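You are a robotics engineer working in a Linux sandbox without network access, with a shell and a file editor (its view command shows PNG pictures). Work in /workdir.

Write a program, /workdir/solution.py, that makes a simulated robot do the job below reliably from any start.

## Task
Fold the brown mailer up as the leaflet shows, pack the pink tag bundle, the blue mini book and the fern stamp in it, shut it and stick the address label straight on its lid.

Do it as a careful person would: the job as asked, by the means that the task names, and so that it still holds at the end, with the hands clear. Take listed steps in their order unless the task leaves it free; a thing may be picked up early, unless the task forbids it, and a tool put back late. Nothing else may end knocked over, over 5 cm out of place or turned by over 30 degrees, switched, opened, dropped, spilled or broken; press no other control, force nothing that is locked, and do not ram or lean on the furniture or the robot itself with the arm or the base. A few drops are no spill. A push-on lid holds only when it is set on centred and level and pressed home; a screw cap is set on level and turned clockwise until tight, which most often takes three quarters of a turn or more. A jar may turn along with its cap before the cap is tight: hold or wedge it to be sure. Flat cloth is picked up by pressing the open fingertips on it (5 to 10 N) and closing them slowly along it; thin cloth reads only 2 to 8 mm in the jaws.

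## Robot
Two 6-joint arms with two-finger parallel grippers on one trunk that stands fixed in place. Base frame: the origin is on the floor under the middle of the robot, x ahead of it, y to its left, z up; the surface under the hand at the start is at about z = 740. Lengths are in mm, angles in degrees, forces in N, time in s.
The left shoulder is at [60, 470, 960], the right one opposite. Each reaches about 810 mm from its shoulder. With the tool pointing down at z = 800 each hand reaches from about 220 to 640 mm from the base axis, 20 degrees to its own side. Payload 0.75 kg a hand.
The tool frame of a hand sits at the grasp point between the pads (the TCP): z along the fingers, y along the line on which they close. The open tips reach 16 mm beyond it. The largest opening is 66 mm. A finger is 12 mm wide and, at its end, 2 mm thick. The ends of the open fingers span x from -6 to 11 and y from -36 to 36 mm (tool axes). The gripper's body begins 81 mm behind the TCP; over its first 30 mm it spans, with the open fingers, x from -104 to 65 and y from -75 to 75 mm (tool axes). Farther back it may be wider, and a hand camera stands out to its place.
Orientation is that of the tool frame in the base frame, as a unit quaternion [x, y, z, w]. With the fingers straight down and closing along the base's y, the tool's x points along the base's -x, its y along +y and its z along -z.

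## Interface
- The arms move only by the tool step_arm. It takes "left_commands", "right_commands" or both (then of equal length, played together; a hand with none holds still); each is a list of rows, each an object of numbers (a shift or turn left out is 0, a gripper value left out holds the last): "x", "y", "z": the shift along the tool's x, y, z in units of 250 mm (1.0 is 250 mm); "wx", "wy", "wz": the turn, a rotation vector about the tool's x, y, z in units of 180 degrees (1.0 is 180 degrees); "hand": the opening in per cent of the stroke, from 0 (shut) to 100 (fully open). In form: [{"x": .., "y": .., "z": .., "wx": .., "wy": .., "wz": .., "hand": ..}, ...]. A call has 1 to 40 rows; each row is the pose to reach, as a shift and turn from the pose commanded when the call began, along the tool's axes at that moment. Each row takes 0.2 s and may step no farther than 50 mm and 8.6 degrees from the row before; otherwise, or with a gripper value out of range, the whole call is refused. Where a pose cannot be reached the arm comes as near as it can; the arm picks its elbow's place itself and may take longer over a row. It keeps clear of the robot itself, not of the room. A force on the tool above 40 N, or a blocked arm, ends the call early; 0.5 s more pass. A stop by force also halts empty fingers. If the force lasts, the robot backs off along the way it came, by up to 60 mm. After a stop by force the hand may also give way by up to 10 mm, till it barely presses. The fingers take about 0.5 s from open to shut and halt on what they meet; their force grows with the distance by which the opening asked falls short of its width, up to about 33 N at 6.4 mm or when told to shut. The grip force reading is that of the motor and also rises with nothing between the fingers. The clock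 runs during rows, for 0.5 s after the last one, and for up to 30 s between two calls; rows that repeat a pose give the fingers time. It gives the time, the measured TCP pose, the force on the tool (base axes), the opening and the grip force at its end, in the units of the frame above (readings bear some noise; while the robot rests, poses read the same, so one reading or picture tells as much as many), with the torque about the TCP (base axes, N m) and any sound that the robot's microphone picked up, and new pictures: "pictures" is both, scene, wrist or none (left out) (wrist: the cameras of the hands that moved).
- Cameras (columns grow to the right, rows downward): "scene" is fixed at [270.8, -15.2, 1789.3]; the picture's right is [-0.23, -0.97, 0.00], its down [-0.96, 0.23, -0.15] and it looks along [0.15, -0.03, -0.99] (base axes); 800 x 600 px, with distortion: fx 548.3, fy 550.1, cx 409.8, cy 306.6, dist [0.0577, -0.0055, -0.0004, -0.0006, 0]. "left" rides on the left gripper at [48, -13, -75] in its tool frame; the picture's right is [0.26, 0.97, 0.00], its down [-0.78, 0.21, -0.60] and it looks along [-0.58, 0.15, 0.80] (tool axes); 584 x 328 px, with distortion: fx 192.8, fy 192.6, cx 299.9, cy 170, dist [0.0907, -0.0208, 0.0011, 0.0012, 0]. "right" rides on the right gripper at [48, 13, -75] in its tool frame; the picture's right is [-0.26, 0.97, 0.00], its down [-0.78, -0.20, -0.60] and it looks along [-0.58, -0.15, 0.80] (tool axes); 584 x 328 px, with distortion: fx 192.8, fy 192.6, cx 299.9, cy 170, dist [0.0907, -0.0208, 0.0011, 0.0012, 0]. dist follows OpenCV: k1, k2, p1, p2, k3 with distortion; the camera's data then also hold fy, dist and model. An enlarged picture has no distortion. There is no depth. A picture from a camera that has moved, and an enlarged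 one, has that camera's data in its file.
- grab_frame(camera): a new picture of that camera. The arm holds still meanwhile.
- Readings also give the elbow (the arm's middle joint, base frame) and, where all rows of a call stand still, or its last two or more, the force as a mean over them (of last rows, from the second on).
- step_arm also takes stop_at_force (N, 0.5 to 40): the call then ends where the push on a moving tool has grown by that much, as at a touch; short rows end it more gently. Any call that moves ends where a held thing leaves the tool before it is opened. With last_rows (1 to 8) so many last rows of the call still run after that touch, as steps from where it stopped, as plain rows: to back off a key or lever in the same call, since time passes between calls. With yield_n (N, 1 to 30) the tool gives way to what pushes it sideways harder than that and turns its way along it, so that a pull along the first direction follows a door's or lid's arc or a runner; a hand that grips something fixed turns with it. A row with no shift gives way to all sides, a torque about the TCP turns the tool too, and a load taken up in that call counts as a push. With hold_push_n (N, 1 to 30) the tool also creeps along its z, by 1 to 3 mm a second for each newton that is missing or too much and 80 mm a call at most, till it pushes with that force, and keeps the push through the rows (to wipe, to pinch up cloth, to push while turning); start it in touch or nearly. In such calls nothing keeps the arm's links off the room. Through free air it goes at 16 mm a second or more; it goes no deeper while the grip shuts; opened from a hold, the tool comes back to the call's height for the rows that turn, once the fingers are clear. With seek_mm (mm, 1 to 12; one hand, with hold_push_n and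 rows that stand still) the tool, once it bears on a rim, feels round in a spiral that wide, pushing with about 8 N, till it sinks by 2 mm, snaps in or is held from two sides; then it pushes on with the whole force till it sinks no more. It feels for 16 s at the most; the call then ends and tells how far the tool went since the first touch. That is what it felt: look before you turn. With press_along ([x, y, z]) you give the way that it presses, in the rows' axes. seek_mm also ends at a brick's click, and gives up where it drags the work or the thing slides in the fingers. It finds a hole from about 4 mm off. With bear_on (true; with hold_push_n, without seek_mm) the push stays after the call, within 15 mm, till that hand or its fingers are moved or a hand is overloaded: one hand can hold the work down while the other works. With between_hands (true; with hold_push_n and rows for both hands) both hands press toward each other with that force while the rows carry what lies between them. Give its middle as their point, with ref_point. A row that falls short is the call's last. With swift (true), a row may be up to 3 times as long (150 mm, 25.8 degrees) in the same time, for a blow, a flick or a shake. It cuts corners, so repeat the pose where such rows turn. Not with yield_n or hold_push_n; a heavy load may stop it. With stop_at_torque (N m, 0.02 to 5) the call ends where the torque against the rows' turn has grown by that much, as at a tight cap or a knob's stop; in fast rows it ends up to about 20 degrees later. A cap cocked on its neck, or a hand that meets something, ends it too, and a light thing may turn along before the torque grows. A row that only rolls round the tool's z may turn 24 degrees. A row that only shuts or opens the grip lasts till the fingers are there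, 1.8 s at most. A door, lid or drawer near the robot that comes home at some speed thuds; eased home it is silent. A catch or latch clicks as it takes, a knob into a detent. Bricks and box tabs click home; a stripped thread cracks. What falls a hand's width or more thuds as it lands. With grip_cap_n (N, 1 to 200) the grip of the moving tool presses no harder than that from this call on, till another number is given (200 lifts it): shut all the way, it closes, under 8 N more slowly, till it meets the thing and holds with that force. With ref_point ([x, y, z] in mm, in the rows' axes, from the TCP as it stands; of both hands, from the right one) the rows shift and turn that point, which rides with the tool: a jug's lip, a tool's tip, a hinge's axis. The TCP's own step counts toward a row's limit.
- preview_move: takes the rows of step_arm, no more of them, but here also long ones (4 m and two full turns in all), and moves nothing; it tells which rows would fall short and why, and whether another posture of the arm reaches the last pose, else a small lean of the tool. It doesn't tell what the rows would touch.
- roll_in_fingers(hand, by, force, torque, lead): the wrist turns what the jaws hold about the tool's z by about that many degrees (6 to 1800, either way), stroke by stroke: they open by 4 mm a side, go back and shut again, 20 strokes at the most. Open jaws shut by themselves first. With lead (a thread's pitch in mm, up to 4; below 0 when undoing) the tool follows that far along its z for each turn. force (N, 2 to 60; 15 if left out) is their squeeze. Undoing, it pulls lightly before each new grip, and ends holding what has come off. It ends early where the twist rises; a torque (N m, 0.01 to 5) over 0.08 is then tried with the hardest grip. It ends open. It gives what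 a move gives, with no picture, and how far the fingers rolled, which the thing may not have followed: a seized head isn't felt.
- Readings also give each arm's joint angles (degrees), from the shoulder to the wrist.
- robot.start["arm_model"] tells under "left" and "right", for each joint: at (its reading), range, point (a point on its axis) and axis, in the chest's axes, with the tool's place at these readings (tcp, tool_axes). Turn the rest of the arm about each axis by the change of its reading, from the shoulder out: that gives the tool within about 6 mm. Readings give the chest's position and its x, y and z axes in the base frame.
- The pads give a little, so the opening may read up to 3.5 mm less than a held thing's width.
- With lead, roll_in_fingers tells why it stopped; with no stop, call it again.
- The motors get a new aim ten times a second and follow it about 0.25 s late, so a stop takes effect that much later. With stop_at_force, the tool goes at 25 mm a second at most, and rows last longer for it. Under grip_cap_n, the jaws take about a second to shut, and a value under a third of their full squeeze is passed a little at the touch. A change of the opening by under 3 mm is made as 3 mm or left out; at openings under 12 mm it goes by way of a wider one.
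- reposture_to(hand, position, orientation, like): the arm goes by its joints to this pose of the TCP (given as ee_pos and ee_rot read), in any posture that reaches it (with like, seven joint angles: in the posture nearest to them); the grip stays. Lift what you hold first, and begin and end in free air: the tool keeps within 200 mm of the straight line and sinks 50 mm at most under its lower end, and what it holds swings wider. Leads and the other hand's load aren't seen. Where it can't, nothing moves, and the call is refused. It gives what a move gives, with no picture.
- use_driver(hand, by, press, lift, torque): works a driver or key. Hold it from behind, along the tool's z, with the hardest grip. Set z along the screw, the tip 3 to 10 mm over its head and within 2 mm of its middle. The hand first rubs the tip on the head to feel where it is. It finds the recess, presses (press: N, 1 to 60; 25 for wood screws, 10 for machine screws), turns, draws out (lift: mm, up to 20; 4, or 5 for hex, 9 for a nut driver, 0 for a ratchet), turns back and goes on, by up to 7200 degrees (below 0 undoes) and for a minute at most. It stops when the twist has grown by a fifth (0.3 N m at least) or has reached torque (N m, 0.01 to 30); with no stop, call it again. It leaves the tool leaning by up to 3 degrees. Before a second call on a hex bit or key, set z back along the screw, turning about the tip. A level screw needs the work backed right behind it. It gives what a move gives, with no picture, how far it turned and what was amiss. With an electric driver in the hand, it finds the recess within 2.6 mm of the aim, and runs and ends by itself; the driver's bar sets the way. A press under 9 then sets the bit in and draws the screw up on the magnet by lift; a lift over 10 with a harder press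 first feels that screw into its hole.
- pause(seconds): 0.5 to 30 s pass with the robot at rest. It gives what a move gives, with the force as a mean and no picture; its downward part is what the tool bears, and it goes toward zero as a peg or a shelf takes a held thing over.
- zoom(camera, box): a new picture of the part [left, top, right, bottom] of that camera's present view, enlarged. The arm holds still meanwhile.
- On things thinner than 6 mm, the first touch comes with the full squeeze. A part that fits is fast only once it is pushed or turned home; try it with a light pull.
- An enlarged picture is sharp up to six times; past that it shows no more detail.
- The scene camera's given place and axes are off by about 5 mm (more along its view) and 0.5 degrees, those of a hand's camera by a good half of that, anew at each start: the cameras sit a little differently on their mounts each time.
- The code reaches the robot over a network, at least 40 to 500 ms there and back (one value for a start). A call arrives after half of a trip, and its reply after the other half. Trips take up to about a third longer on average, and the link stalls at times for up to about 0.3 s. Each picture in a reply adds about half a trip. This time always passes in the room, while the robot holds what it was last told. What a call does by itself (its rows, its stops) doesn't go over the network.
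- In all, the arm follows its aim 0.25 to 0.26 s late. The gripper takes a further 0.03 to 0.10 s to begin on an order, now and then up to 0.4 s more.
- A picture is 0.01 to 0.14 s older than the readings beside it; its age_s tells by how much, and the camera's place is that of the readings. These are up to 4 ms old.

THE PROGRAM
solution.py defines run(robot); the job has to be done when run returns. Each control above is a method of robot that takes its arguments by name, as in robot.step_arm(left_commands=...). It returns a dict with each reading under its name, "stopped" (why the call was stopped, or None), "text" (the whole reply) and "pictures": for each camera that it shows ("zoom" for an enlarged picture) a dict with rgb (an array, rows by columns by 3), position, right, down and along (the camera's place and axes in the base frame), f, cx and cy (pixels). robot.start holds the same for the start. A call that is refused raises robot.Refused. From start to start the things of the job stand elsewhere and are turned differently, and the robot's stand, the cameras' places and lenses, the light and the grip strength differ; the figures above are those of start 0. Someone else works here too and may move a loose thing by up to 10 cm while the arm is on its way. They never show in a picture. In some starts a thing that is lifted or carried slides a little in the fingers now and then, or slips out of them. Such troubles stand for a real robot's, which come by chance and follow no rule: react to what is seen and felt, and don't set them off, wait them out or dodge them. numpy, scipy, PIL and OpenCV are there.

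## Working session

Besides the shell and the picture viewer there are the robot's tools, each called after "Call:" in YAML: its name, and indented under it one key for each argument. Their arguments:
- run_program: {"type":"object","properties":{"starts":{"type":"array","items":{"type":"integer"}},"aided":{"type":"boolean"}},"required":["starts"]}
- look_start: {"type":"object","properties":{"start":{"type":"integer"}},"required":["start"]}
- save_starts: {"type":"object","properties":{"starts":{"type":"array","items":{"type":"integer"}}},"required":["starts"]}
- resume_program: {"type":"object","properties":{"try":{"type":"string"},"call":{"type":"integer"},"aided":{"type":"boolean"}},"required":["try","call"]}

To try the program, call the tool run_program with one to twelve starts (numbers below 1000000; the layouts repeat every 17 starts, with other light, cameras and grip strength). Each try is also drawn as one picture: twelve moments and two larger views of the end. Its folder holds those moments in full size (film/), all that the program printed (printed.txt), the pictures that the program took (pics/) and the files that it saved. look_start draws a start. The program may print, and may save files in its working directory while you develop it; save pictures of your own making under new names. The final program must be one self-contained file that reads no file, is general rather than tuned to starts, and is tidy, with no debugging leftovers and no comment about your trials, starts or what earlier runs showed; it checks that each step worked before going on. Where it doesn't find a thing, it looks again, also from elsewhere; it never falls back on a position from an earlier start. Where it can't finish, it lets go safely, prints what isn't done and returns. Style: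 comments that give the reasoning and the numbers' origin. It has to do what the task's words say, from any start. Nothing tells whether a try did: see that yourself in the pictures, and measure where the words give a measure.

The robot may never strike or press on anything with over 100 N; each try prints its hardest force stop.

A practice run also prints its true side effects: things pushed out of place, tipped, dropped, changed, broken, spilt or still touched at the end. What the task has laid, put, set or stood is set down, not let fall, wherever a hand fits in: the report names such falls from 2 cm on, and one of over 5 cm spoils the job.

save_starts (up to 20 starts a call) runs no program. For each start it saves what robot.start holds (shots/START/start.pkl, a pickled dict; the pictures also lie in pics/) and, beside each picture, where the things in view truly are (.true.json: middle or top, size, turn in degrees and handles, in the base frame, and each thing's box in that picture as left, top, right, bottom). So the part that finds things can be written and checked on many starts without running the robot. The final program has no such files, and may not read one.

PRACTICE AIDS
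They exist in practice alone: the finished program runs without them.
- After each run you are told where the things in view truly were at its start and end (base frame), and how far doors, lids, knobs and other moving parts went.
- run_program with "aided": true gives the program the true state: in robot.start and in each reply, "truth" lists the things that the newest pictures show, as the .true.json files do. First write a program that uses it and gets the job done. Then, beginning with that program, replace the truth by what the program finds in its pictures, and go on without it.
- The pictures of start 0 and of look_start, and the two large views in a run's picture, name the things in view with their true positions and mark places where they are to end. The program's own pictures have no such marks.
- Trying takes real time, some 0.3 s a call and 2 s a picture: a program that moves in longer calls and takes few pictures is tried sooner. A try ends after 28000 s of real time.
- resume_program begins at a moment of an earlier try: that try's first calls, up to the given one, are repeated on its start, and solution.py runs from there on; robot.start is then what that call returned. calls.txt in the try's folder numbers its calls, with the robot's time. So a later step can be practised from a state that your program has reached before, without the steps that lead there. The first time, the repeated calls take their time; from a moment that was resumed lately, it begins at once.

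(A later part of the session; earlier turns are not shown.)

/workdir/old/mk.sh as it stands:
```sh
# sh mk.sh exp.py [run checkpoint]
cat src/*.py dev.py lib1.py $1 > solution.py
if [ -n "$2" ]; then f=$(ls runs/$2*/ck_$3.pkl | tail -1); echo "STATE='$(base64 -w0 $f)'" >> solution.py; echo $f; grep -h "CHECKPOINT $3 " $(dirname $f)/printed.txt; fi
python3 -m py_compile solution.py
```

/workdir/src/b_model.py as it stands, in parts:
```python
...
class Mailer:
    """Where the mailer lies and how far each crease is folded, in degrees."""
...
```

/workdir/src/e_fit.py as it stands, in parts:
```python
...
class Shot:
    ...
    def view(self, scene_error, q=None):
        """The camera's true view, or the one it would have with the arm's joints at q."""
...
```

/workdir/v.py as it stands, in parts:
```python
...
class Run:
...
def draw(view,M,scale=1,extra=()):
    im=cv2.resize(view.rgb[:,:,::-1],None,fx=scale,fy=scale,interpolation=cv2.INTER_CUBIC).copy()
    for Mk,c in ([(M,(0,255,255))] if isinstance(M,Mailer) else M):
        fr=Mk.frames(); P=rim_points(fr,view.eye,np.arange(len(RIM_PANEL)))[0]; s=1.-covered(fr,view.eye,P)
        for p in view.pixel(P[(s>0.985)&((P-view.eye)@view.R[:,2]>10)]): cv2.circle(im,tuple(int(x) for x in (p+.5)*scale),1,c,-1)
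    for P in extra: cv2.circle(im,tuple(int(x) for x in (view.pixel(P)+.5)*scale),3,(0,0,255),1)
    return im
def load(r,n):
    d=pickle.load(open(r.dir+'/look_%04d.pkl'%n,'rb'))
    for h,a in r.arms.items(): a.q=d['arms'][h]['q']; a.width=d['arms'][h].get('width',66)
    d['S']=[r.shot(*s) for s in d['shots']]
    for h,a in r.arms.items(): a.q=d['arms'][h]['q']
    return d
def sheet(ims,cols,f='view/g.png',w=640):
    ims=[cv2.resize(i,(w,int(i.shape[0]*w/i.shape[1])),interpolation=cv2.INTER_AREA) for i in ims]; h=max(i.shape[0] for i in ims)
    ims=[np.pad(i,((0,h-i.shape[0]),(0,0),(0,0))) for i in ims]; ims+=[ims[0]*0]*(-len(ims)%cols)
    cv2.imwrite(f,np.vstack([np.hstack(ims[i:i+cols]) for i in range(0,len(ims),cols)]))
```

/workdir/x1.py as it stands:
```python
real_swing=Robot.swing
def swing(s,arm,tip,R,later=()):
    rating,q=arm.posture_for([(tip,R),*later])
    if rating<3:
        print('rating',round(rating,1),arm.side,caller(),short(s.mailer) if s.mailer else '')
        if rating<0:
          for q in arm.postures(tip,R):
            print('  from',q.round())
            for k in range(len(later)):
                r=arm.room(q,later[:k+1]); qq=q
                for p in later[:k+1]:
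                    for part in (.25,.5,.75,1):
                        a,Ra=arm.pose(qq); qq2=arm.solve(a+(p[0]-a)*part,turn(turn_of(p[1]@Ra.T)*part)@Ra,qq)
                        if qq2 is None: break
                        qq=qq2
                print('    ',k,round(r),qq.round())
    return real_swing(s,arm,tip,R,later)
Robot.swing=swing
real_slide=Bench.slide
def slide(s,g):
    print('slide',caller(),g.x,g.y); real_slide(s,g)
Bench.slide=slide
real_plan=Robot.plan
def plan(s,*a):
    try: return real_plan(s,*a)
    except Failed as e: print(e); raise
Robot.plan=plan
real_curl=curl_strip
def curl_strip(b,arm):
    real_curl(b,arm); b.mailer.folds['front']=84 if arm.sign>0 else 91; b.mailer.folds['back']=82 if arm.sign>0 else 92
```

```bash
cd /workdir; cat dev.py; cat mk.sh; cat mk_mock.sh; grep -v '^$' runs/063_start1/printed.txt | cut -c1-330
```

```text
# ---- dev helpers
import pickle,base64,os,io,traceback,time,sys
np.set_printoptions(precision=1, suppress=True, linewidth=220)
PEEK=False; STATE=None; TRUTH=False; STOP_AT=None; MOCKED=False; CAP=6
class Spy:
    def __init__(s,r): s.r=r; s.start=r.start; s.Refused=r.Refused; s.n=0; s.truth={}; s.t=0; s.pics=[]; s.count=0; s.all=[]
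    def __getattr__(s,name):
        f=getattr(s.r,name)
        def g(**k):
            r=f(**k); s.n+=1; s.t=r.get('t',s.t)
            if name in('zoom','grab_frame'): s.truth.update({t['name']:t for t in r.get('truth') or []}); s.pics.append(s.n)
            for p in r.get('pictures',{}).values(): p['idx']=s.count; s.count+=1
            for l in r['text'].split('\n'):
                if name in('step_arm','reposture_to') and not l.startswith(('t:','left_','right_','chest','left joints','right joints','taken','stops so far','stopped in')) and l and not MOCKED: print('  NOTE',s.n,l[:200])
            return r
        return g
def part_name(t):
    w=t['name'].split()[2:]; s={'left':' L','right':' R'}.get(w[0],''); w=' '.join(w[1:] if s else w)
    return {'front wall':'front','back wall':'back','tuck flap':'flap','lid wing':'wing','outer wall':'outer','wall top':'top','inner wall':'inner'}.get(w,w)+s
def centre_of(n):
    o=np.array(PANELS[n][3],float); return (o.min(0)+o.max(0))/2
def true_state(T,guess):
    m=T.get('brown mailer')
    if m is None: return None,set()
    parts={part_name(t):t for t in T.values() if 'now' in t and t['name'].startswith('brown')}
    M=Mailer(m['centre'][0],m['centre'][1],wrap(m['yaw']+90),{**guess,**{n:t['now'] for n,t in parts.items()}})
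    free=set()
    for n in parts:
        p=PANELS[n][0]
        while p!='bottom': free.add(p); p=PANELS[p][0]
    free=sorted(free-set(parts))
    if free:
        from scipy.optimize import least_squares
        f=lambda x:np.concatenate([M.copy(dict(zip(free,x))).point(n,*centre_of(n))-vec(*t['centre']) for n,t in parts.items()]+[0.02*(x-[M.folds[n] for n in free])])
        M.folds.update(zip(free,least_squares(f,[M.folds[n] for n in free]).x))
    M.tilt=m.get('tilt',0)
    return M,set(parts)|set(free)
def mine(b,p):
    c,off=b.OFF; return turn(Z*off[2])@(vec(*p)-c)+c+vec(off[0],off[1],0)
def short(M,known=NAMES,skip=True):
    return ' '.join('%s=%.0f%s'%(n.replace('front','F').replace('back','B').replace('ear','e').replace('inner','i').replace('outer','o').replace('top','t').replace('wing','w').replace(' ',''),M.folds[n],'?'*(n not in known)) for n in NAMES if abs(M.folds[n])>1.5)+' @%.0f,%.0f,%.1f'%(M.x,M.y,M.yaw)
def caller():
    f=sys._getframe(1); out=[]
    while f:
        n=f.f_code.co_name
        if n not in('track','look','<lambda>','until','run','real_run','wrapped','<module>','<listcomp>','<genexpr>') and n in globals() or n in('moved','hold','clamp','steady','slide'): out.append(n)
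        f=f.f_back
    return '<'.join(out[:3])
def record(b,kind,shots,**more):
    if MOCKED: return
    d=dict(kind=kind,shots=[(s.idx,s.arm and s.arm.side,s.arm and s.q) for s in shots],scene_error=b.scene_error,
           arms={a.side:dict(offsets=a.offsets,mount=a.mount,q=a.q,duty=b.duty[a],width=a.width) for a in b.arms},truth=dict(b.link.truth),OFF=getattr(b,'OFF',None),**more)
    with open('look_%04d.pkl'%b.link.n,'wb') as f: pickle.dump(d,f)
real_shot=Shot.__init__; TAKEN=[]
def shot_init(s,picture,arm=None):
    real_shot(s,picture,arm); s.idx=picture.get('idx'); TAKEN.append((s.idx,arm and arm.side,arm and arm.q))
Shot.__init__=shot_init
def plain(M): return M and (M.x,M.y,M.yaw,dict(M.folds))
real_shots=Bench.shots
def spy_shots(b,points):
    b.link.truth.clear(); b.taken=real_shots(b,points); return b.taken
Bench.shots=spy_shots
real_track=globals().get('track'); real_follow=follow; QS=[]
def follow(*a):
    out=real_follow(*a); QS.append(round(float(out[1]),2)); return out
def track(b,mailer,loose):
    if MOCKED: b.shots(mailer.outline()); return mailer
    t0=time.process_time(); seen=None; QS.clear()
    if real_track:
        try: seen=real_track(b,mailer,loose)
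        except Failed as e:
            print('  track failed',e)
            if not TRUTH: record(b,'track',b.taken,prior=plain(mailer),loose=loose,true=None,known=set(),where=caller()); raise
    else: b.shots(mailer.outline())
    shots=b.taken; pics=list(b.link.pics); dt=time.process_time()-t0
    T,known=true_state(b.link.truth,(seen or mailer).folds)
    if TRUTH and (T is None or set(loose[:4])-known):
        for c in('scene','left','right'): b.link.grab_frame(camera=c)
        T,known=true_state(b.link.truth,(seen or mailer).folds)
    b.link.pics=pics; tilt=0
    if T and hasattr(b,'OFF'): tilt=T.tilt; T=Mailer(*mine(b,(T.x,T.y,0))[:2],T.yaw+b.OFF[1][2],T.folds)
    record(b,'track',shots,prior=plain(mailer),loose=loose,true=plain(T),known=known,where=caller(),seen=plain(seen))
    line='%d %ds %s: %s'%(b.link.n,b.link.t,caller(),short(T,known) if T else short(seen or mailer))+(' tilt %d'%tilt if tilt else '')
    if T and seen:
        bad={n:round(seen.folds[n]-T.folds[n]) for n in known if abs(seen.folds[n]-T.folds[n])>(1.9 if n in('front','back') and T.folds[n]>50 else 4 if n[:3] not in('top','inn') else 25)}
        line+=' | err %.1f %.1f %.1f %s'%(seen.x-T.x,seen.y-T.y,seen.yaw-T.yaw,bad or '')
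    print(line,'q',*QS)
    return (T or seen or mailer) if TRUTH else seen
def true_thing(b,name,size):
    t=b.link.truth.get(name)
    if t: return Thing(mine(b,t['centre']),t['yaw']+b.OFF[1][2]+90*(t['size'][1]>t['size'][0]),size)
def truth_of(b,name):
    T=hasattr(b,'OFF') and true_thing(b,name.replace('label','address label'),SIZES[name])
    if T and name=='label': T.yaw=wrap(T.yaw,180)
    return T or None
real_rec=recognise; LAST=[None]
def recognise(*a):
    LAST[0]=(1,np.zeros(3),0) if MOCKED else real_rec(*a); return LAST[0]
real_spot=spot_thing
def spot_thing(b,shot,name,guess,reach,*a):
    if MOCKED:
        b.link.grab_frame(camera='scene'); T=truth_of(b,name); T.yaw=guess.yaw+wrap(T.yaw-guess.yaw,180); return guess if b.stuck else T
    seen=real_spot(b,shot,name,guess,reach,*a); T=truth_of(b,name)
    record(b,'spot',[shot],name=name,guess=(guess.centre,guess.yaw),reach=reach,mailer=plain(b.mailer))
    print(b.link.n,'spot',name,shot.arm and shot.arm.side[0],'%.2f'%LAST[0][0],seen and (seen.centre.round(),round(seen.yaw)),seen and T and ('err',(seen.centre-T.centre).round(),round(wrap(seen.yaw-T.yaw,180))))
    return seen
real_lih=label_in_hand
def label_in_hand(b,arm,swivel):
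    out=real_lih(b,arm,swivel); print(b.link.n,'label in hand',LAST[0],out,'width',arm.width); return out
real_measure=measure_robot
def measure_robot(b):
    if MOCKED:
        b.link.grab_frame(camera='scene'); b.mailer=true_state(b.link.truth,{})[0]; park(b,*b.arms)
    else: real_measure(b)
    T=true_state(b.link.truth,{})[0]
    if T: b.OFF=vec(T.x,T.y,0),vec(b.mailer.x-T.x,b.mailer.y-T.y,b.mailer.yaw-T.yaw)
    MOCKED or print('survey',short(b.mailer),T and b.OFF[1],b.left.offsets,b.right.offsets)
class Pk(pickle.Pickler):
    def persistent_id(s,o): return o.__name__ if isinstance(o,type) and o.__module__==Arm.__module__ else None
class Unpk(pickle.Unpickler):
    def persistent_load(s,n): return globals()[n]
def save(b):
    if MOCKED: return
    d={k:v for k,v in b.__dict__.items() if k not in('link','reply','taken','cameras')}
    cams={a:{**s.__dict__,'tint':None,'given':{**s.given.__dict__,'rgb':s.given.rgb.shape}} for a,s in b.cameras.items()}
    with open('ck_%04d.pkl'%b.link.n,'wb') as f: Pk(f).dump((d,cams,b.link.n))
real_until=Bench.until
def until(b,done,step,*a,**k):
    if STATE and b.mailer and b.mailer.folds['back ear L']>60 and {'raise_front','raise_back','bend_back'}&set(step.__code__.co_names): return
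    if STATE and b.mailer and b.mailer.folds['outer L']>30 and 'step' in step.__code__.co_freevars: return
    def logged():
        if b.mailer: save(b)
        if STOP_AT and STOP_AT(b): end(); raise SystemExit
        try: step()
        except Failed:
            print('  FAILED at',b.link.n,'>'.join('%s:%d'%(f.name,f.lineno) for f in traceback.extract_tb(sys.exc_info()[2])[1:] if f.name!='<lambda>'))
            if MOCKED: raise SystemExit
            raise
    if a and CAP: a=(min(a[0],CAP),)
    return real_until(b,done,logged,*a,**k)
Bench.until=until
def peek(b,tag):
    if MOCKED: return
    b.link.truth.clear(); pics=list(b.link.pics)
    for c in('scene','left','right'): b.link.grab_frame(camera=c)
    T,known=true_state(b.link.truth,{})
    if T: print('  %d peek %s'%(b.link.n,tag),short(Mailer(*mine(b,(T.x,T.y,0))[:2],T.yaw+b.OFF[1][2],T.folds),known),'tilt',T.tilt)
real_wait=Robot.wait
def wait(b,seconds):
    real_wait(b,seconds)
    if PEEK and seconds>10 and sys._getframe(1).f_code.co_name!='fold_front_ear': peek(b,'dwell')
Robot.wait=wait
real_move=Robot.move
def move(b,paths,*a,**k):
    try: return real_move(b,paths,*a,**k)
    finally:
        if not MOCKED and b.mailer:
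            f=sys._getframe(1)
            if PEEK and f.f_code.co_name=='roll_strip' and k.get('step')==2: peek(b,'iron %s'%[round(x) for x in next(iter(paths)).miss()])
            with open('trace.txt','a') as o: o.write('%d %s:%d '%(b.link.n,f.f_code.co_name,f.f_lineno)+' | '.join('%s tip %s miss %s F %s w %.1f'%(h.side[0],b.mailer.local(h.pose()[0]).round(),h.miss()@b.mailer.R,(h.force@b.mailer.R).round(),h.width) for h in paths)+'\n')
Robot.move=move
real_grip=Bench.grip
def grip(b,arm,force):
    real_grip(b,arm,force)
    if MOCKED: arm.width=next((s[1] for n,s in ITEMS.items() if n not in b.packed),0) if force==8 else 2.2
    else: print('  %d grip %.1f miss %s'%(b.link.n,arm.width,arm.miss()))
Bench.grip=grip
real_init=Bench.__init__
def init(b,link):
    if STATE is None: return real_init(b,link)
    d,cams,n=Unpk(io.BytesIO(base64.b64decode(STATE))).load(); b.__dict__.update(d); b.link=link; link.n=n; b.reply=link.start; b.cameras={}
    for a,s in cams.items():
        v=object.__new__(View); v.__dict__.update(s['given']); v.rgb=np.zeros(v.rgb,np.uint8); c=b.cameras[a]=object.__new__(Shot); c.__dict__.update(s); c.given=v
Bench.__init__=init
def end(): print("\n"*(0 if MOCKED else 4000))
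real_run=run
def run(robot):
    try: real_run(Spy(robot))
    except SystemExit: return
    except Exception: print('CRASH',traceback.format_exc()[-900:])
    end()
real_peel=peel_label
def peel_label(b,arm):
    s=real_peel(b,arm); print('label style',s,'tilt',round(np.degrees(np.arccos(abs(arm.pose()[1][2,1]))))); return s
# sh mk.sh [extra.py|-] [run call]
cat src/*.py dev.py > solution.py
if [ -n "$1" ] && [ "$1" != - ]; then cat $1 >> solution.py; fi
if [ -n "$2" ]; then f=$(ls runs/$2*/ck_$(printf %04d $3).pkl | tail -1); echo "STATE='$(base64 -w0 $f)'" >> solution.py; echo $f; fi
python3 -m py_compile solution.py
export OMP_NUM_THREADS=1; sh mk.sh x1.py; python3 mock.py "$@" 2>&1 | grep -v '^     \|^  from\|^slide\|roll_strip\|raise_back\|bend_back\|^$'; sh mk.sh
survey  @298,5,-6.0 [ 0.5 -2.  -1. ] [ 1.   0.3 -0.2 -1.3 -1.6 -1.9] [ 0.1  0.2 -0.3 -1.4  1.4  0.9]
70 spot pink tag bundle None 0.65 (array([413., 367., 748.]), -72) ('err', array([-3., -1.,  0.]), 0)
72 spot blue mini book None 0.69 (array([507., 373., 748.]), 81) ('err', array([-5., -0.,  0.]), 1)
74 spot fern stamp None 0.55 (array([325., 344., 748.]), -9) ('err', array([-1., -2.,  0.]), 0)
76 spot label None 0.74 (array([ 419., -308.,  815.]), -9) ('err', array([2., 2., 0.]), 0)
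95 121s raise_front<fold_box: flap=9? wL=2? @405,19,-2.0 | err -0.7 0.6 0.3  q 0.76
114 152s raise_front<fold_box: flap=2? @417,19,0.0 | err -1.1 0.8 0.2  q 0.8
122 165s moved<hold<hook: flap=2? iL=4? iR=3? @417,19,0.0 | err -1.2 0.7 0.1  q 0.74
155 209s hook<raise_front<fold_box: F=19 wR=2? @418,19,-1.0 | err -0.1 1.2 0.5  q 0.78
163 221s moved<hold<raise_front: F=19 oL=-4? tL=2? iL=4? @418,19,-1.0 | err -0.1 1.0 0.4  q 0.75
181 269s raise_front<fold_box: F=92 FeL=-31 FeR=-31 @420,20,-2.0 | err -0.5 0.9 0.5  q 0.79
200 304s raise_back<fold_box: F=90 FeL=-31 FeR=-31 @333,-6,-2.0 | err -0.3 0.0 1.0  q 0.83
216 331s raise_back<fold_box: F=91 FeL=-31 FeR=-31 @322,-9,0.0 | err -0.2 0.6 0.1  q 0.84
222 342s moved<hold<hook: F=92? FeL=-30? iL=7? FeR=-30? iR=5? @322,-8,0.0 | err -0.6 -0.1 0.1  q 0.8
249 381s hook<raise_back<fold_box: F=90 FeL=-31 wL=13? FeR=-31 @323,-8,0.0 | err -0.8 0.5 0.3  q 0.84
257 394s moved<hold<raise_back: F=91 FeL=-31 wL=10? iL=9? FeR=-31 @323,-7,0.0 | err -0.4 -0.1 0.2  q 0.81
289 473s raise_back<fold_box: F=90 B=84 flap=2? FeL=-30 BeL=-7? FeR=-31 BeR=-7 @326,-11,-3.0 | err -0.5 0.5 0.1  q 0.9
296 486s moved<hold<bend_back: F=91 B=84 FeL=-30 BeL=-7 FeR=-31? BeR=-7? tR=-8? iR=5? @326,-11,-3.0 | err -0.3 0.3 0.2  q 0.9
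313 535s bend_back<fold_box: F=80 B=93 lid=2 FeL=-30 BeL=-30? FeR=-30 BeR=-29 @325,-12,-4.0 | err 0.2 0.5 0.7  q 0.85
331 568s hold_for_ear<fold_back_ear<fold_box: F=80 B=89 flap=4? FeL=-30 BeL=-21? FeR=-30 BeR=-40? @341,33,0.0 | err -0.3 0.3 -0.0 {'wing L': -5, 'wing R': -5, 'back': 6} q 0.73
347 596s hold_for_ear<fold_back_ear<fold_box: F=80 B=81 lid=16 flap=9? FeL=-30 BeL=-24 FeR=-30? BeR=-39? @325,35,0.0 | err -0.5 0.1 0.3 {'back ear L': 7, 'wing L': -4, 'lid': -17, 'wing R': -6, 'back': 11} q 0.74
  track failed the mailer is not in sight
  FAILED at 357 fold_back_ear:1535>hold_for_ear:1529>hold:1280>moved:1250>track:2124>track:1082
the mailer is not in sight; letting go and looking again
366 622s fold_box: F=80 B=91 lid=45 FeL=-30 BeL=-39? FeR=-28? BeR=-35? @385,50,1.0 | err -1.0 1.5 -0.1 {'flap': 5, 'wing L': -11, 'lid': -39, 'wing R': -11, 'back': 25} q -0.11 0.51
385 663s hold_for_ear<fold_back_ear<fold_box: F=80 B=92 lid=43 FeL=-30 BeL=-24 FeR=-28? BeR=-22? @333,36,0.0 | err -0.7 0.3 0.2 {'wing L': -11, 'lid': -33, 'wing R': -13, 'back': 22} q 0.48 0.51
395 684s moved<hold<hold_for_ear: F=81 B=110 lid=59 FeL=-30? BeL=-25? wL=-12? tL=-7? iL=7? FeR=-28 BeR=-14 wR=22 @330,84,18.0 | err -1.8 -0.3 0.1 {'lid': -44, 'wing R': -30, 'front ear R': -5} q -0.32 0.4
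  FAILED at 395 fold_back_ear:1535>hold_for_ear:1529>hold:1280>moved:1252
the mailer has moved; letting go and looking again
401 696s fold_box: F=81 B=105 lid=54 flap=-3? FeL=-30 BeL=-24 FeR=-28? BeR=-14? wR=18 oR=5 tR=-13 @330,83,18.0 | err -1.1 0.6 0.2 {'outer R': -4} q 0.83
419 731s hold_for_ear<fold_back_ear<fold_box: F=81 B=104 lid=49 flap=-3? FeL=-30 BeL=-24 FeR=-28 BeR=-14? wR=18 @328,34,3.0 | err -0.8 0.3 0.6  q 0.84
  track failed the mailer is not in sight
  FAILED at 428 fold_back_ear:1535>hold_for_ear:1529>hold:1280>moved:1250>track:2124>track:1082
the mailer is not in sight; letting go and looking again
434 754s fold_box: F=80 B=108 lid=50 flap=-2? FeL=-30 BeL=-24 FeR=-24? BeR=-14? wR=22 @329,71,2.0 | err -1.6 -0.0 -0.0 {'wing L': 20, 'lid': 5, 'back': -2} q 0.82
453 789s hold_for_ear<fold_back_ear<fold_box: F=79 B=105 lid=50 flap=-3? FeL=-30 BeL=-24 FeR=-24? BeR=-14? wR=22 @324,41,1.0 | err -0.4 -0.2 0.4  q 0.85
  track failed the mailer is not in sight
  FAILED at 461 fold_back_ear:1535>hold_for_ear:1529>hold:1280>moved:1250>track:2124>track:1082
the mailer is not in sight; letting go and looking again
470 811s fold_box: F=78 B=106 lid=54 FeL=-29 BeL=-24 wL=2 FeR=-24? BeR=-13? wR=21? oR=5 tR=-13 @335,79,0.0 | err -1.6 -0.1 0.5 {'outer R': -6} q 0.62 0.82
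489 852s hold_for_ear<fold_back_ear<fold_box: F=79 B=105 lid=49 flap=-3? FeL=-29 BeL=-24 wL=2 FeR=-24? BeR=-14? wR=22 @324,40,0.0 | err -0.7 -0.3 0.6 {'lid': 4} q 0.85
  track failed the mailer is not in sight
  FAILED at 499 fold_back_ear:1535>hold_for_ear:1529>hold:1280>moved:1250>track:2124>track:1082
the mailer is not in sight; letting go and looking again
505 876s fold_box: F=78 B=105 lid=54 FeL=-29 BeL=-24 wL=2 FeR=-24? BeR=-14? wR=22? tR=-2 @341,78,-2.0 | err -1.5 -1.4 0.7 {'wing L': 20} q 0.81
Stopped: the mailer is not in sight. Not done: folding the mailer, packing the pink tag bundle, packing the blue mini book, packing the fern stamp, shutting the mailer, sticking the label on, smoothing the label.
```

```bash
cd /workdir; for s in 5 10 12; do echo == $s; grep -v '^$' runs/063_start$s/printed.txt | grep -v ' spot ' | cut -c1-250 | sed -n '1p;9,24p'; done
```

```text
== 5
survey  @271,-38,16.1 [-9.2 -0.4  0.1] [ 0.7 -0.   0.1 -0.9  1.4  2.2] [-0.6 -0.1  0.3  1.2  2.6 -4.7]
215 356s raise_back<fold_box: F=88 FeL=-19 FeR=-19 @325,-10,1.1 | err 0.6 -0.1 -0.0  q 0.86
220 368s moved<hold<hook: F=88? FeL=-19? iL=4? FeR=-18? iR=8? @325,-10,1.1 | err 0.3 -0.2 -0.0  q 0.85
247 410s hook<raise_back<fold_box: F=88 FeL=-19 wL=8? FeR=-19 @325,-10,1.1 | err 0.2 -0.3 -0.1  q 0.86
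255 427s moved<hold<raise_back: F=88 FeL=-19 wL=8? tL=-2? iL=5? FeR=-19 @325,-10,1.1 | err 0.3 0.0 -0.2  q 0.84
287 511s raise_back<fold_box: F=88 B=82 lid=3 FeL=-19 BeL=-7? FeR=-19 BeR=-6 @317,-13,-1.9 | err 1.0 -0.0 0.1 {'back': 2, 'lid': -5} q 0.92
295 524s moved<hold<bend_back: F=88 B=83 FeL=-19 BeL=-6 FeR=-19? BeR=-6? tR=-9? iR=13? @318,-13,-1.9 | err 0.1 -0.4 0.1  q 0.9
  track failed the mailer is not in sight
  FAILED at 315 bend_back:1523>look:1245>track:2124>track:1082
the mailer is not in sight; letting go and looking again
318 576s fold_box: F=75 B=93 lid=2 FeL=-19 BeL=-30 FeR=-19? BeR=-28 @316,-13,-1.9 | err 0.5 -0.4 -0.3  q 0.87
335 632s hold_for_ear<fold_back_ear<fold_box: F=77 B=87 lid=2 FeL=-18? BeL=-29? wL=4 FeR=-19 BeR=-28 @320,-12,0.1 | err 0.2 -0.2 -0.2  q 0.93
350 665s hold_for_ear<fold_back_ear<fold_box: F=76 B=87 lid=2 FeL=-18 BeL=-30 wL=4 FeR=-19 BeR=-27? @324,-4,1.1 | err 0.5 -0.2 -0.3  q 0.93
355 674s moved<hold<hold_for_ear: F=76 B=87 FeL=-18? BeL=-29? wL=4 oL=-2? tL=-3? iL=7? FeR=-19 BeR=-28 @324,-4,1.1 | err 0.5 -0.4 -0.4  q 0.92
371 721s fold_back_ear<fold_box: F=76 B=79 FeL=-17? BeL=89 wL=4? oL=-2? tL=-3? iL=7? FeR=-19 BeR=-28 @324,-4,1.1 | err 0.5 -0.2 -0.4  q 0.91
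  NOTE 373 left hand out of reach, approached as far as the arm can: row 14 (row 14: the arm would meet the robot's body; short by 19.0 mm and 0.0 degrees)
  FAILED at 373 fold_front_ear:1575>move:2209>move:525
== 10
survey  @305,69,16.1 [-0.5 -1.6  0.1] [ 0.6  0.2 -0.2 -1.2 -0.1  2.2] [ 0.3 -0.1  0.2 -0.8 -0.1  2.7]
221 326s moved<hold<raise_front: F=20 wL=2? oL=-4? iL=7? @416,-1,0.1 | err -1.2 0.4 -0.1  q 0.69
239 375s raise_front<fold_box: F=91 FeL=-29 FeR=-29 @418,-0,-0.9 | err -0.8 0.6 -0.5  q 0.74
254 407s raise_back<fold_box: F=91 FeL=-29 FeR=-29 @338,-9,0.1 | err -0.6 1.0 -0.4  q 0.83
270 435s raise_back<fold_box: F=91 FeL=-29 FeR=-29 @324,-11,1.1 | err -0.8 1.2 -0.6  q 0.84
277 448s moved<hold<hook: F=92? FeL=-30? iL=11? FeR=-29? iR=8? @324,-11,1.1 | err -0.7 1.4 -0.7 {'outer L': -5} q 0.82
304 487s hook<raise_back<fold_box: F=89 lid=2? FeL=-29 wL=10? FeR=-29 @325,-10,1.1 | err -1.2 0.4 -0.6 {'front': 2} q 0.84
310 499s moved<hold<raise_back: F=91 lid=3? flap=-3? FeL=-29 wL=9? tL=-2? iL=11? FeR=-29 @325,-10,1.1 | err -1.2 0.6 -0.6 {'outer L': -4} q 0.83
337 575s raise_back<fold_box: F=89 B=83 FeL=-29 BeL=-5? FeR=-29 BeR=-5 @318,-13,-0.9 | err -1.1 0.7 -0.2 {'front': 2} q 0.86
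344 586s moved<hold<bend_back: F=91 B=83 FeL=-29 BeL=-5 FeR=-30? BeR=-5? oR=5 tR=-13 @318,-13,-0.9 | err -1.0 0.3 -0.1  q 0.87
  track failed the mailer is not in sight
  FAILED at 364 bend_back:1523>look:1245>track:2124>track:1082
the mailer is not in sight; letting go and looking again
367 637s fold_box: F=79 B=94 FeL=-29 BeL=-30 FeR=-29? BeR=-28 @317,-13,-0.9 | err -0.8 0.7 -0.4  q 0.81
385 686s hold_for_ear<fold_back_ear<fold_box: F=79 B=88 lid=-2 flap=11? FeL=-29 BeL=-16? wL=4 FeR=-29 BeR=-16? @343,27,2.1 | err -0.7 0.2 -0.6 {'wing R': -6, 'back': 5, 'wing L': -4} q 0.77
401 715s hold_for_ear<fold_back_ear<fold_box: F=80 B=80 lid=17 flap=10? FeL=-29 BeL=-23 wL=4 FeR=-29 BeR=-13? @325,30,2.1 | err -0.3 0.5 -0.5 {'wing R': -5, 'back': 12, 'wing L': -6, 'lid': -18, 'back ear L': 6} q 0.74
  track failed the mailer is not in sight
== 12
survey  @314,-52,7.6 [-0.1  3.2 -0.4] [ 1.2  0.5 -0.4 -3.5  0.2 -1. ] [ 0.3 -0.2  0.3  0.4 -1.   1.1]
209 314s raise_back<fold_box: F=89 FeL=-26 FeR=-26 @325,-9,0.6 | err -1.1 -0.4 0.2  q 0.82
217 327s moved<hold<hook: F=90? FeL=-25? tL=-3? iL=2? FeR=-23? iR=4? @325,-9,0.6 | err -1.3 -0.3 0.2 {'wing R': 4} q 0.8
243 363s hook<raise_back<fold_box: F=89 FeL=-26 wL=10? FeR=-26 BeR=2? @324,-9,0.6 | err -0.7 -0.9 0.1  q 0.82
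250 375s moved<hold<raise_back: F=90 FeL=-26 wL=8? tL=-2? iL=3? FeR=-26 @325,-8,0.6 | err -1.2 0.1 -0.0  q 0.76
279 451s raise_back<fold_box: F=90 B=83 FeL=-25? BeL=-7 FeR=-26 BeR=-7 @317,-9,-0.4 | err -0.1 -0.5 0.5  q 0.88
287 464s moved<hold<bend_back: F=90 B=84 FeL=-26 BeL=-7 FeR=-24? BeR=-6? tR=-6? iR=10? @317,-9,-0.4 | err 0.2 -0.3 0.5  q 0.9
304 513s bend_back<fold_box: F=78 B=91 FeL=-26 BeL=-25 FeR=-25? BeR=-25 @316,-9,-0.4 | err -0.3 -0.5 0.3  q 0.87
  FAILED at 306 fold_back_ear:1535>hold_for_ear:1529>hold:1278>press:1261>move:2209>move:534
stopped in row 13 (right hand): the force on the tool passed its limit at 46 N (the readings are from after the stop); the commanded pose is now the measured one; letting go and looking again
314 530s fold_box: F=78 B=85 FeL=-26 BeL=-25 FeR=-25? BeR=-24? @316,-4,-0.4 | err -0.0 -0.5 0.8  q 0.87
319 540s moved<hold<hold_for_ear: F=78 B=85 FeL=-25? BeL=-24? tL=-4? iL=4? FeR=-26 BeR=-25 @316,-4,-0.4 | err -0.1 -0.6 0.8  q 0.87
335 579s fold_back_ear<fold_box: F=78 B=78 FeL=-25? BeL=88 tL=-4? iL=3? FeR=-26 BeR=-25 @317,-4,-0.4 | err -1.1 -0.8 0.7  q 0.85
  NOTE 337 left hand out of reach, approached as far as the arm can: row 13 (row 13: the arm would meet the robot's body; short by 20.0 mm and 0.0 degrees)
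  FAILED at 337 fold_front_ear:1575>move:2209>move:525
the robot is in its own way; letting go and looking again
348 602s fold_box: F=78 B=77 lid=3 FeL=-26 BeL=88? FeR=-26 BeR=-25 @316,-4,-0.4 | err -0.2 -1.0 0.7  q 0.85
```

```bash
cd /workdir; ls runs/063_start1/ | head -8; ls runs/063_start1/film; sed -n 310,358p runs/063_start1/calls.txt | cut -c1-260; cat g.py; cat v.py
```

```text
calls.txt
ck_0076.pkl
ck_0095.pkl
ck_0155.pkl
ck_0181.pkl
ck_0200.pkl
ck_0249.pkl
ck_0289.pkl
00_0s.png
01_33s.png
02_69s.png
03_98s.png
04_148s.png
05_208s.png
06_265s.png
07_370s.png
08_514s.png
09_639s.png
10_751s.png
11_877s.png
310 535.9 s step_arm
311 536.0 s zoom
312 536.3 s zoom
313 536.5 s zoom
314 541.2 s reposture_to
315 543.6 s reposture_to
316 547.1 s step_arm
317 548.4 s step_arm
318 549.2 s step_arm
319 550.0 s step_arm
320 551.8 s step_arm
321 555.0 s step_arm
322 556.2 s step_arm
323 557.3 s step_arm
324 560.9 s step_arm
325 563.5 s reposture_to
326 565.1 s step_arm
327 567.5 s reposture_to
328 568.8 s step_arm
329 568.9 s zoom
330 569.1 s zoom
331 569.3 s zoom
332 572.8 s reposture_to
333 575.2 s reposture_to
334 578.7 s step_arm
335 579.6 s step_arm
336 580.4 s step_arm
337 581.3 s step_arm
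338 583.0 s step_arm
339 584.9 s step_arm
340 588.5 s step_arm
341 591.1 s reposture_to
342 592.3 s step_arm
343 594.8 s reposture_to
344 596.0 s step_arm
345 596.1 s zoom
346 596.3 s zoom
347 596.6 s zoom
348 601.0 s reposture_to
349 604.6 s step_arm
350 605.4 s step_arm
351 606.3 s step_arm
352 607.1 s step_arm
353 609.1 s step_arm
354 609.3 s zoom
355 609.5 s zoom
356 609.8 s zoom
357 610.0 s zoom
358 618.2 s step_arm
# usage: g.py run pattern cols scale [start [end [step]]]
import sys,glob
from util import *
run=sorted(glob.glob('runs/'+(sys.argv[1] if sys.argv[1]!='last' else '')+'*'))[-1]
fs=sorted(glob.glob(f'{run}/pics/{sys.argv[2]}.png'))
a=[int(x) for x in sys.argv[5:]]+[None]*3
fs=fs[a[0]:a[1]:a[2]]
print(run,len(fs))
grid(fs,int(sys.argv[3]),'view/g.png',float(sys.argv[4]))
import glob,pickle,json,sys,time,os
exec(''.join(open(f).read() for f in sorted(glob.glob('src/*.py'))))
from util import grid,loadpic
np.set_printoptions(precision=1,suppress=True,linewidth=200)
class Run:
    def __init__(s,name):
        s.dir=glob.glob('runs/'+name)[0]; s.k=int(s.dir.split('start')[1]); s.looks=sorted(glob.glob(s.dir+'/look_*.pkl'))
        s.files=sorted(glob.glob(s.dir+'/pics/*.png'),key=lambda f:(int(f.split('/')[-1].split('_')[0]),f))
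        n0=s.files[0].split('/')[-1].split('_')[0]; s.files=[f for f in s.files if f.split('/')[-1].split('_')[0]!=n0]
        st=pickle.load(open(f'shots/{s.k%17}/start.pkl','rb'))
        if os.path.exists(f'shots/{s.k}/start.pkl'): st=pickle.load(open(f'shots/{s.k}/start.pkl','rb'))
        s.start=st; s.arms={h:Arm(h,st) for h in('left','right')}; d=pickle.load(open(s.looks[-1],'rb')); s.se=d['scene_error']; s.OFF=d['OFF']
        for h,a in s.arms.items(): a.offsets,a.mount=d['arms'][h]['offsets'],d['arms'][h]['mount']
    def shot(s,name,side=None,q=None):
        p=loadpic((s.files[name][:-4]) if isinstance(name,int) else s.dir+'/pics/'+name)
        if side is None and isinstance(name,str) and name.split('_')[1] in s.arms: side=name.split('_')[1]
        if not side: return Shot(p)
        a=s.arms[side]
        if q is None:
            p0=s.start['pictures'][side]; tcp,R=a.tool; off=R.T@(p0['position']-tcp); Q=R.T@np.column_stack([p0['right'],p0['down'],p0['along']])
            R=Rot.from_matrix(np.column_stack([p['right'],p['down'],p['along']])@Q.T).as_matrix(); o=a.offsets; a.offsets=o*0
            q=max(a.postures(p['position']-R@off+R@TIP,R),key=lambda q:q[4]); a.offsets=o
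        a.q=q; return Shot(p,a)
def draw(view,M,scale=1,extra=()):
    im=cv2.resize(view.rgb[:,:,::-1],None,fx=scale,fy=scale,interpolation=cv2.INTER_CUBIC).copy()
    for Mk,c in ([(M,(0,255,255))] if isinstance(M,Mailer) else M):
        fr=Mk.frames(); P=rim_points(fr,view.eye,np.arange(len(RIM_PANEL)))[0]; s=1.-covered(fr,view.eye,P)
        for p in view.pixel(P[(s>0.985)&((P-view.eye)@view.R[:,2]>10)]): cv2.circle(im,tuple(int(x) for x in (p+.5)*scale),1,c,-1)
    for P in extra: cv2.circle(im,tuple(int(x) for x in (view.pixel(P)+.5)*scale),3,(0,0,255),1)
    return im
def load(r,n):
    d=pickle.load(open(r.dir+'/look_%04d.pkl'%n,'rb'))
    for h,a in r.arms.items(): a.q=d['arms'][h]['q']; a.width=d['arms'][h].get('width',66)
    d['S']=[r.shot(*s) for s in d['shots']]
    for h,a in r.arms.items(): a.q=d['arms'][h]['q']
    return d
def sheet(ims,cols,f='view/g.png',w=640):
    ims=[cv2.resize(i,(w,int(i.shape[0]*w/i.shape[1])),interpolation=cv2.INTER_AREA) for i in ims]; h=max(i.shape[0] for i in ims)
    ims=[np.pad(i,((0,h-i.shape[0]),(0,0),(0,0))) for i in ims]; ims+=[ims[0]*0]*(-len(ims)%cols)
    cv2.imwrite(f,np.vstack([np.hstack(ims[i:i+cols]) for i in range(0,len(ims),cols)]))
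```

```bash
cd /workdir; export OMP_NUM_THREADS=1; cat > s.py <<'E'
# s.py run n,n,..  : show looks with true model
import sys
from v import *
r=Run(sys.argv[1]); ims=[]
for n in sys.argv[2].split(','):
    d=load(r,int(n)); 
    T=Mailer(*d['true']) if d.get('true') and len(sys.argv)>4 else None
    row=[draw(s.view(r.se),[(T,(0,255,255))] if T else []) for s in d['S']]
    ims+=row+[row[0]*0]*(3-len(row))
sheet(ims,3,w=int(sys.argv[3]) if len(sys.argv)>3 else 520)
E
python3 s.py 063_start1 313,331,347; awk '$1>=296 && $1<=357' runs/063_start1/trace.txt | cut -c1-230
```

```text
298 bend_back:1513 r tip [ 74. -72.  58.] miss [-1.5  0.1 -0. ] F [ 9.  5. -4.] w 0.0
299 bend_back:1515 r tip [ 18. -71.  35.] miss [3.7 0.6 7.9] F [ 4. -3. 19.] w 0.0
300 settle:580 r tip [ 17. -72.  34.] miss [2.8 0.3 6.1] F [ 0. -8. 23.] w 0.0
301 settle:580 r tip [ 16. -72.  32.] miss [1.8 0.1 4.1] F [ 2. -7. 27.] w 0.0
302 settle:580 r tip [ 15. -72.  31.] miss [1.5 0.4 3.6] F [ 2. -8. 29.] w 0.0
304 bend_back:1519 r tip [  79. -158.   89.] miss [-18.   18.6 -18.5] F [  8.  11. -11.] w 0.0
305 leave:1178 r tip [   7. -286.  223.] miss [ -1.4   3.6 -12. ] F [ 5.  1. -3.] w 0.0
306 leave:1178 l tip [-21. 290. 234.] miss [-0.7  0.4 -0.8] F [-1.  0. -4.] w 0.0
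308 watch:1234 l tip [-20. 290. 234.] miss [ 0.6  0.6 -0.7] F [ 1. -0.  2.] w 65.8
310 watch:1234 r tip [   8. -291.  234.] miss [ 0.1 -0.6 -0.6] F [ 3.  0. -2.] w 65.8
316 press:1261 l tip [ 36. 148.  22.] miss [ 6.2 -3.6  8.2] F [-4.  3. 10.] w 0.0 | r tip [  39. -147.   24.] miss [8.6 4.8 9.9] F [-2. -3. 10.] w 0.0
317 settle:580 l tip [ 35. 150.  20.] miss [ 4.6 -2.4  5.6] F [-0.  2. 12.] w 0.0 | r tip [  35. -148.   22.] miss [5.2 4.4 7.7] F [-2. -4. 14.] w 0.0
318 settle:580 l tip [ 28. 153.  11.] miss [-2.4  0.6 -3.1] F [ 1. -0.  3.] w 0.0 | r tip [  28. -150.   13.] miss [-1.6  2.1 -0.8] F [-0. -1.  6.] w 0.0
319 settle:580 l tip [ 25. 153.   9.] miss [-4.5  1.3 -4.8] F [-3.  1. -3.] w 0.0 | r tip [  26. -151.   12.] miss [-4.2  0.7 -2. ] F [3. 2. 2.] w 0.0
320 press:1263 l tip [ 29. 154.   5.] miss [-1.3  1.6  0.2] F [-6.  5. 18.] w 0.0 | r tip [  27. -151.    6.] miss [-3.3  0.7  1.3] F [-11. -10.  22.] w 0.0
321 slide:1332 l tip [ 11. 203.   5.] miss [0.2 0.7 0.4] F [ 5. -6.  6.] w 0.0 | r tip [  37. -105.    6.] miss [ 5.5 -2.4  1.4] F [ -4. -12.  20.] w 0.0
322 slide:1337 l tip [ 12. 204.   6.] miss [0.6 2.6 0.6] F [ 6. -3.  8.] w 0.0 | r tip [  35. -104.    6.] miss [ 8.6 -4.2  1.4] F [8. 0. 5.] w 0.0
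323 slide:1337 l tip [ 11. 204.   5.] miss [0.9 4.5 0.2] F [-6.  6. 21.] w 0.0 | r tip [  33. -104.    7.] miss [10.  -5.4  1.7] F [ 7. -2.  5.] w 0.0
324 slide:1339 l tip [  1. 292. 228.] miss [-2.3  1.8 -7. ] F [-0.  0. -4.] w 0.0 | r tip [  -8. -305.  228.] miss [-0.6 -0.5 -7.1] F [-0.  0. -4.] w 0.0
326 watch:1234 l tip [  3. 290. 234.] miss [ 0.   0.2 -0.9] F [ 1. -1.  2.] w 65.8
328 watch:1234 r tip [  -8. -305.  233.] miss [-0.6 -0.3 -1.6] F [0. 0. 1.] w 66.0
334 press:1261 l tip [ 28. 151.  15.] miss [-1.9 -0.5  0.5] F [-3.  2.  3.] w 0.0 | r tip [  29. -151.   13.] miss [-1.1  0.7 -0.7] F [-4. -3.  2.] w 0.0
335 settle:580 l tip [ 31. 151.  14.] miss [ 0.7 -1.2  0. ] F [-5.  3.  3.] w 0.0 | r tip [  32. -153.   14.] miss [ 2.1 -1.1 -0.2] F [-1. -0. -3.] w 0.0
336 settle:580 l tip [ 31. 152.  14.] miss [1.  0.4 0.1] F [ 4. -2. -4.] w 0.0 | r tip [  31. -152.   15.] miss [0.8 0.1 0.6] F [ 4.  4. -4.] w 0.0
337 settle:580 l tip [ 33. 151.  15.] miss [ 2.8 -1.   0.8] F [ 6. -3. -4.] w 0.0
338 press:1263 l tip [ 31. 151.   5.] miss [ 0.9 -0.8  0.2] F [-5.  4. 11.] w 0.0 | r tip [  30. -150.    6.] miss [0.4 1.9 1.4] F [-3. -4.  9.] w 0.0
339 slide:1332 l tip [ 11. 154.   6.] miss [1.3 0.5 0.7] F [ 7. -1.  2.] w 0.0 | r tip [  12. -148.    7.] miss [-2.2  0.2  2. ] F [5. 1. 2.] w 0.0
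340 slide:1339 l tip [  3. 291. 235.] miss [ 0.3  0.6 -0.4] F [-1. -0. -4.] w 0.0 | r tip [  -9. -306.  233.] miss [-1.2 -1.6 -2.3] F [4. 3. 1.] w 0.0
342 watch:1234 l tip [  3. 290. 233.] miss [-0.5  0.2 -1.7] F [ 3.  2. -1.] w 65.8
344 watch:1234 r tip [  -8. -305.  234.] miss [-0.9 -0.3 -1.4] F [2. 0. 1.] w 65.8
349 press:1261 r tip [ -12. -114.   13.] miss [-1.8  3.8  1.3] F [1. 0. 5.] w 2.6
350 settle:580 r tip [ -13. -117.   11.] miss [-3.1  1.1 -0.4] F [-0.  2.  4.] w 0.0
351 settle:580 r tip [  -9. -119.   12.] miss [ 0.7 -0.6  0.8] F [ 3.  4. -2.] w 0.0
352 settle:580 r tip [ -10. -117.   12.] miss [0.3 0.7 0.9] F [-4. -5.  4.] w 0.0
353 press:1263 r tip [ -10. -119.    0.] miss [ 0.3 -0.6 -2.3] F [-3. -3. 10.] w 0.0
```

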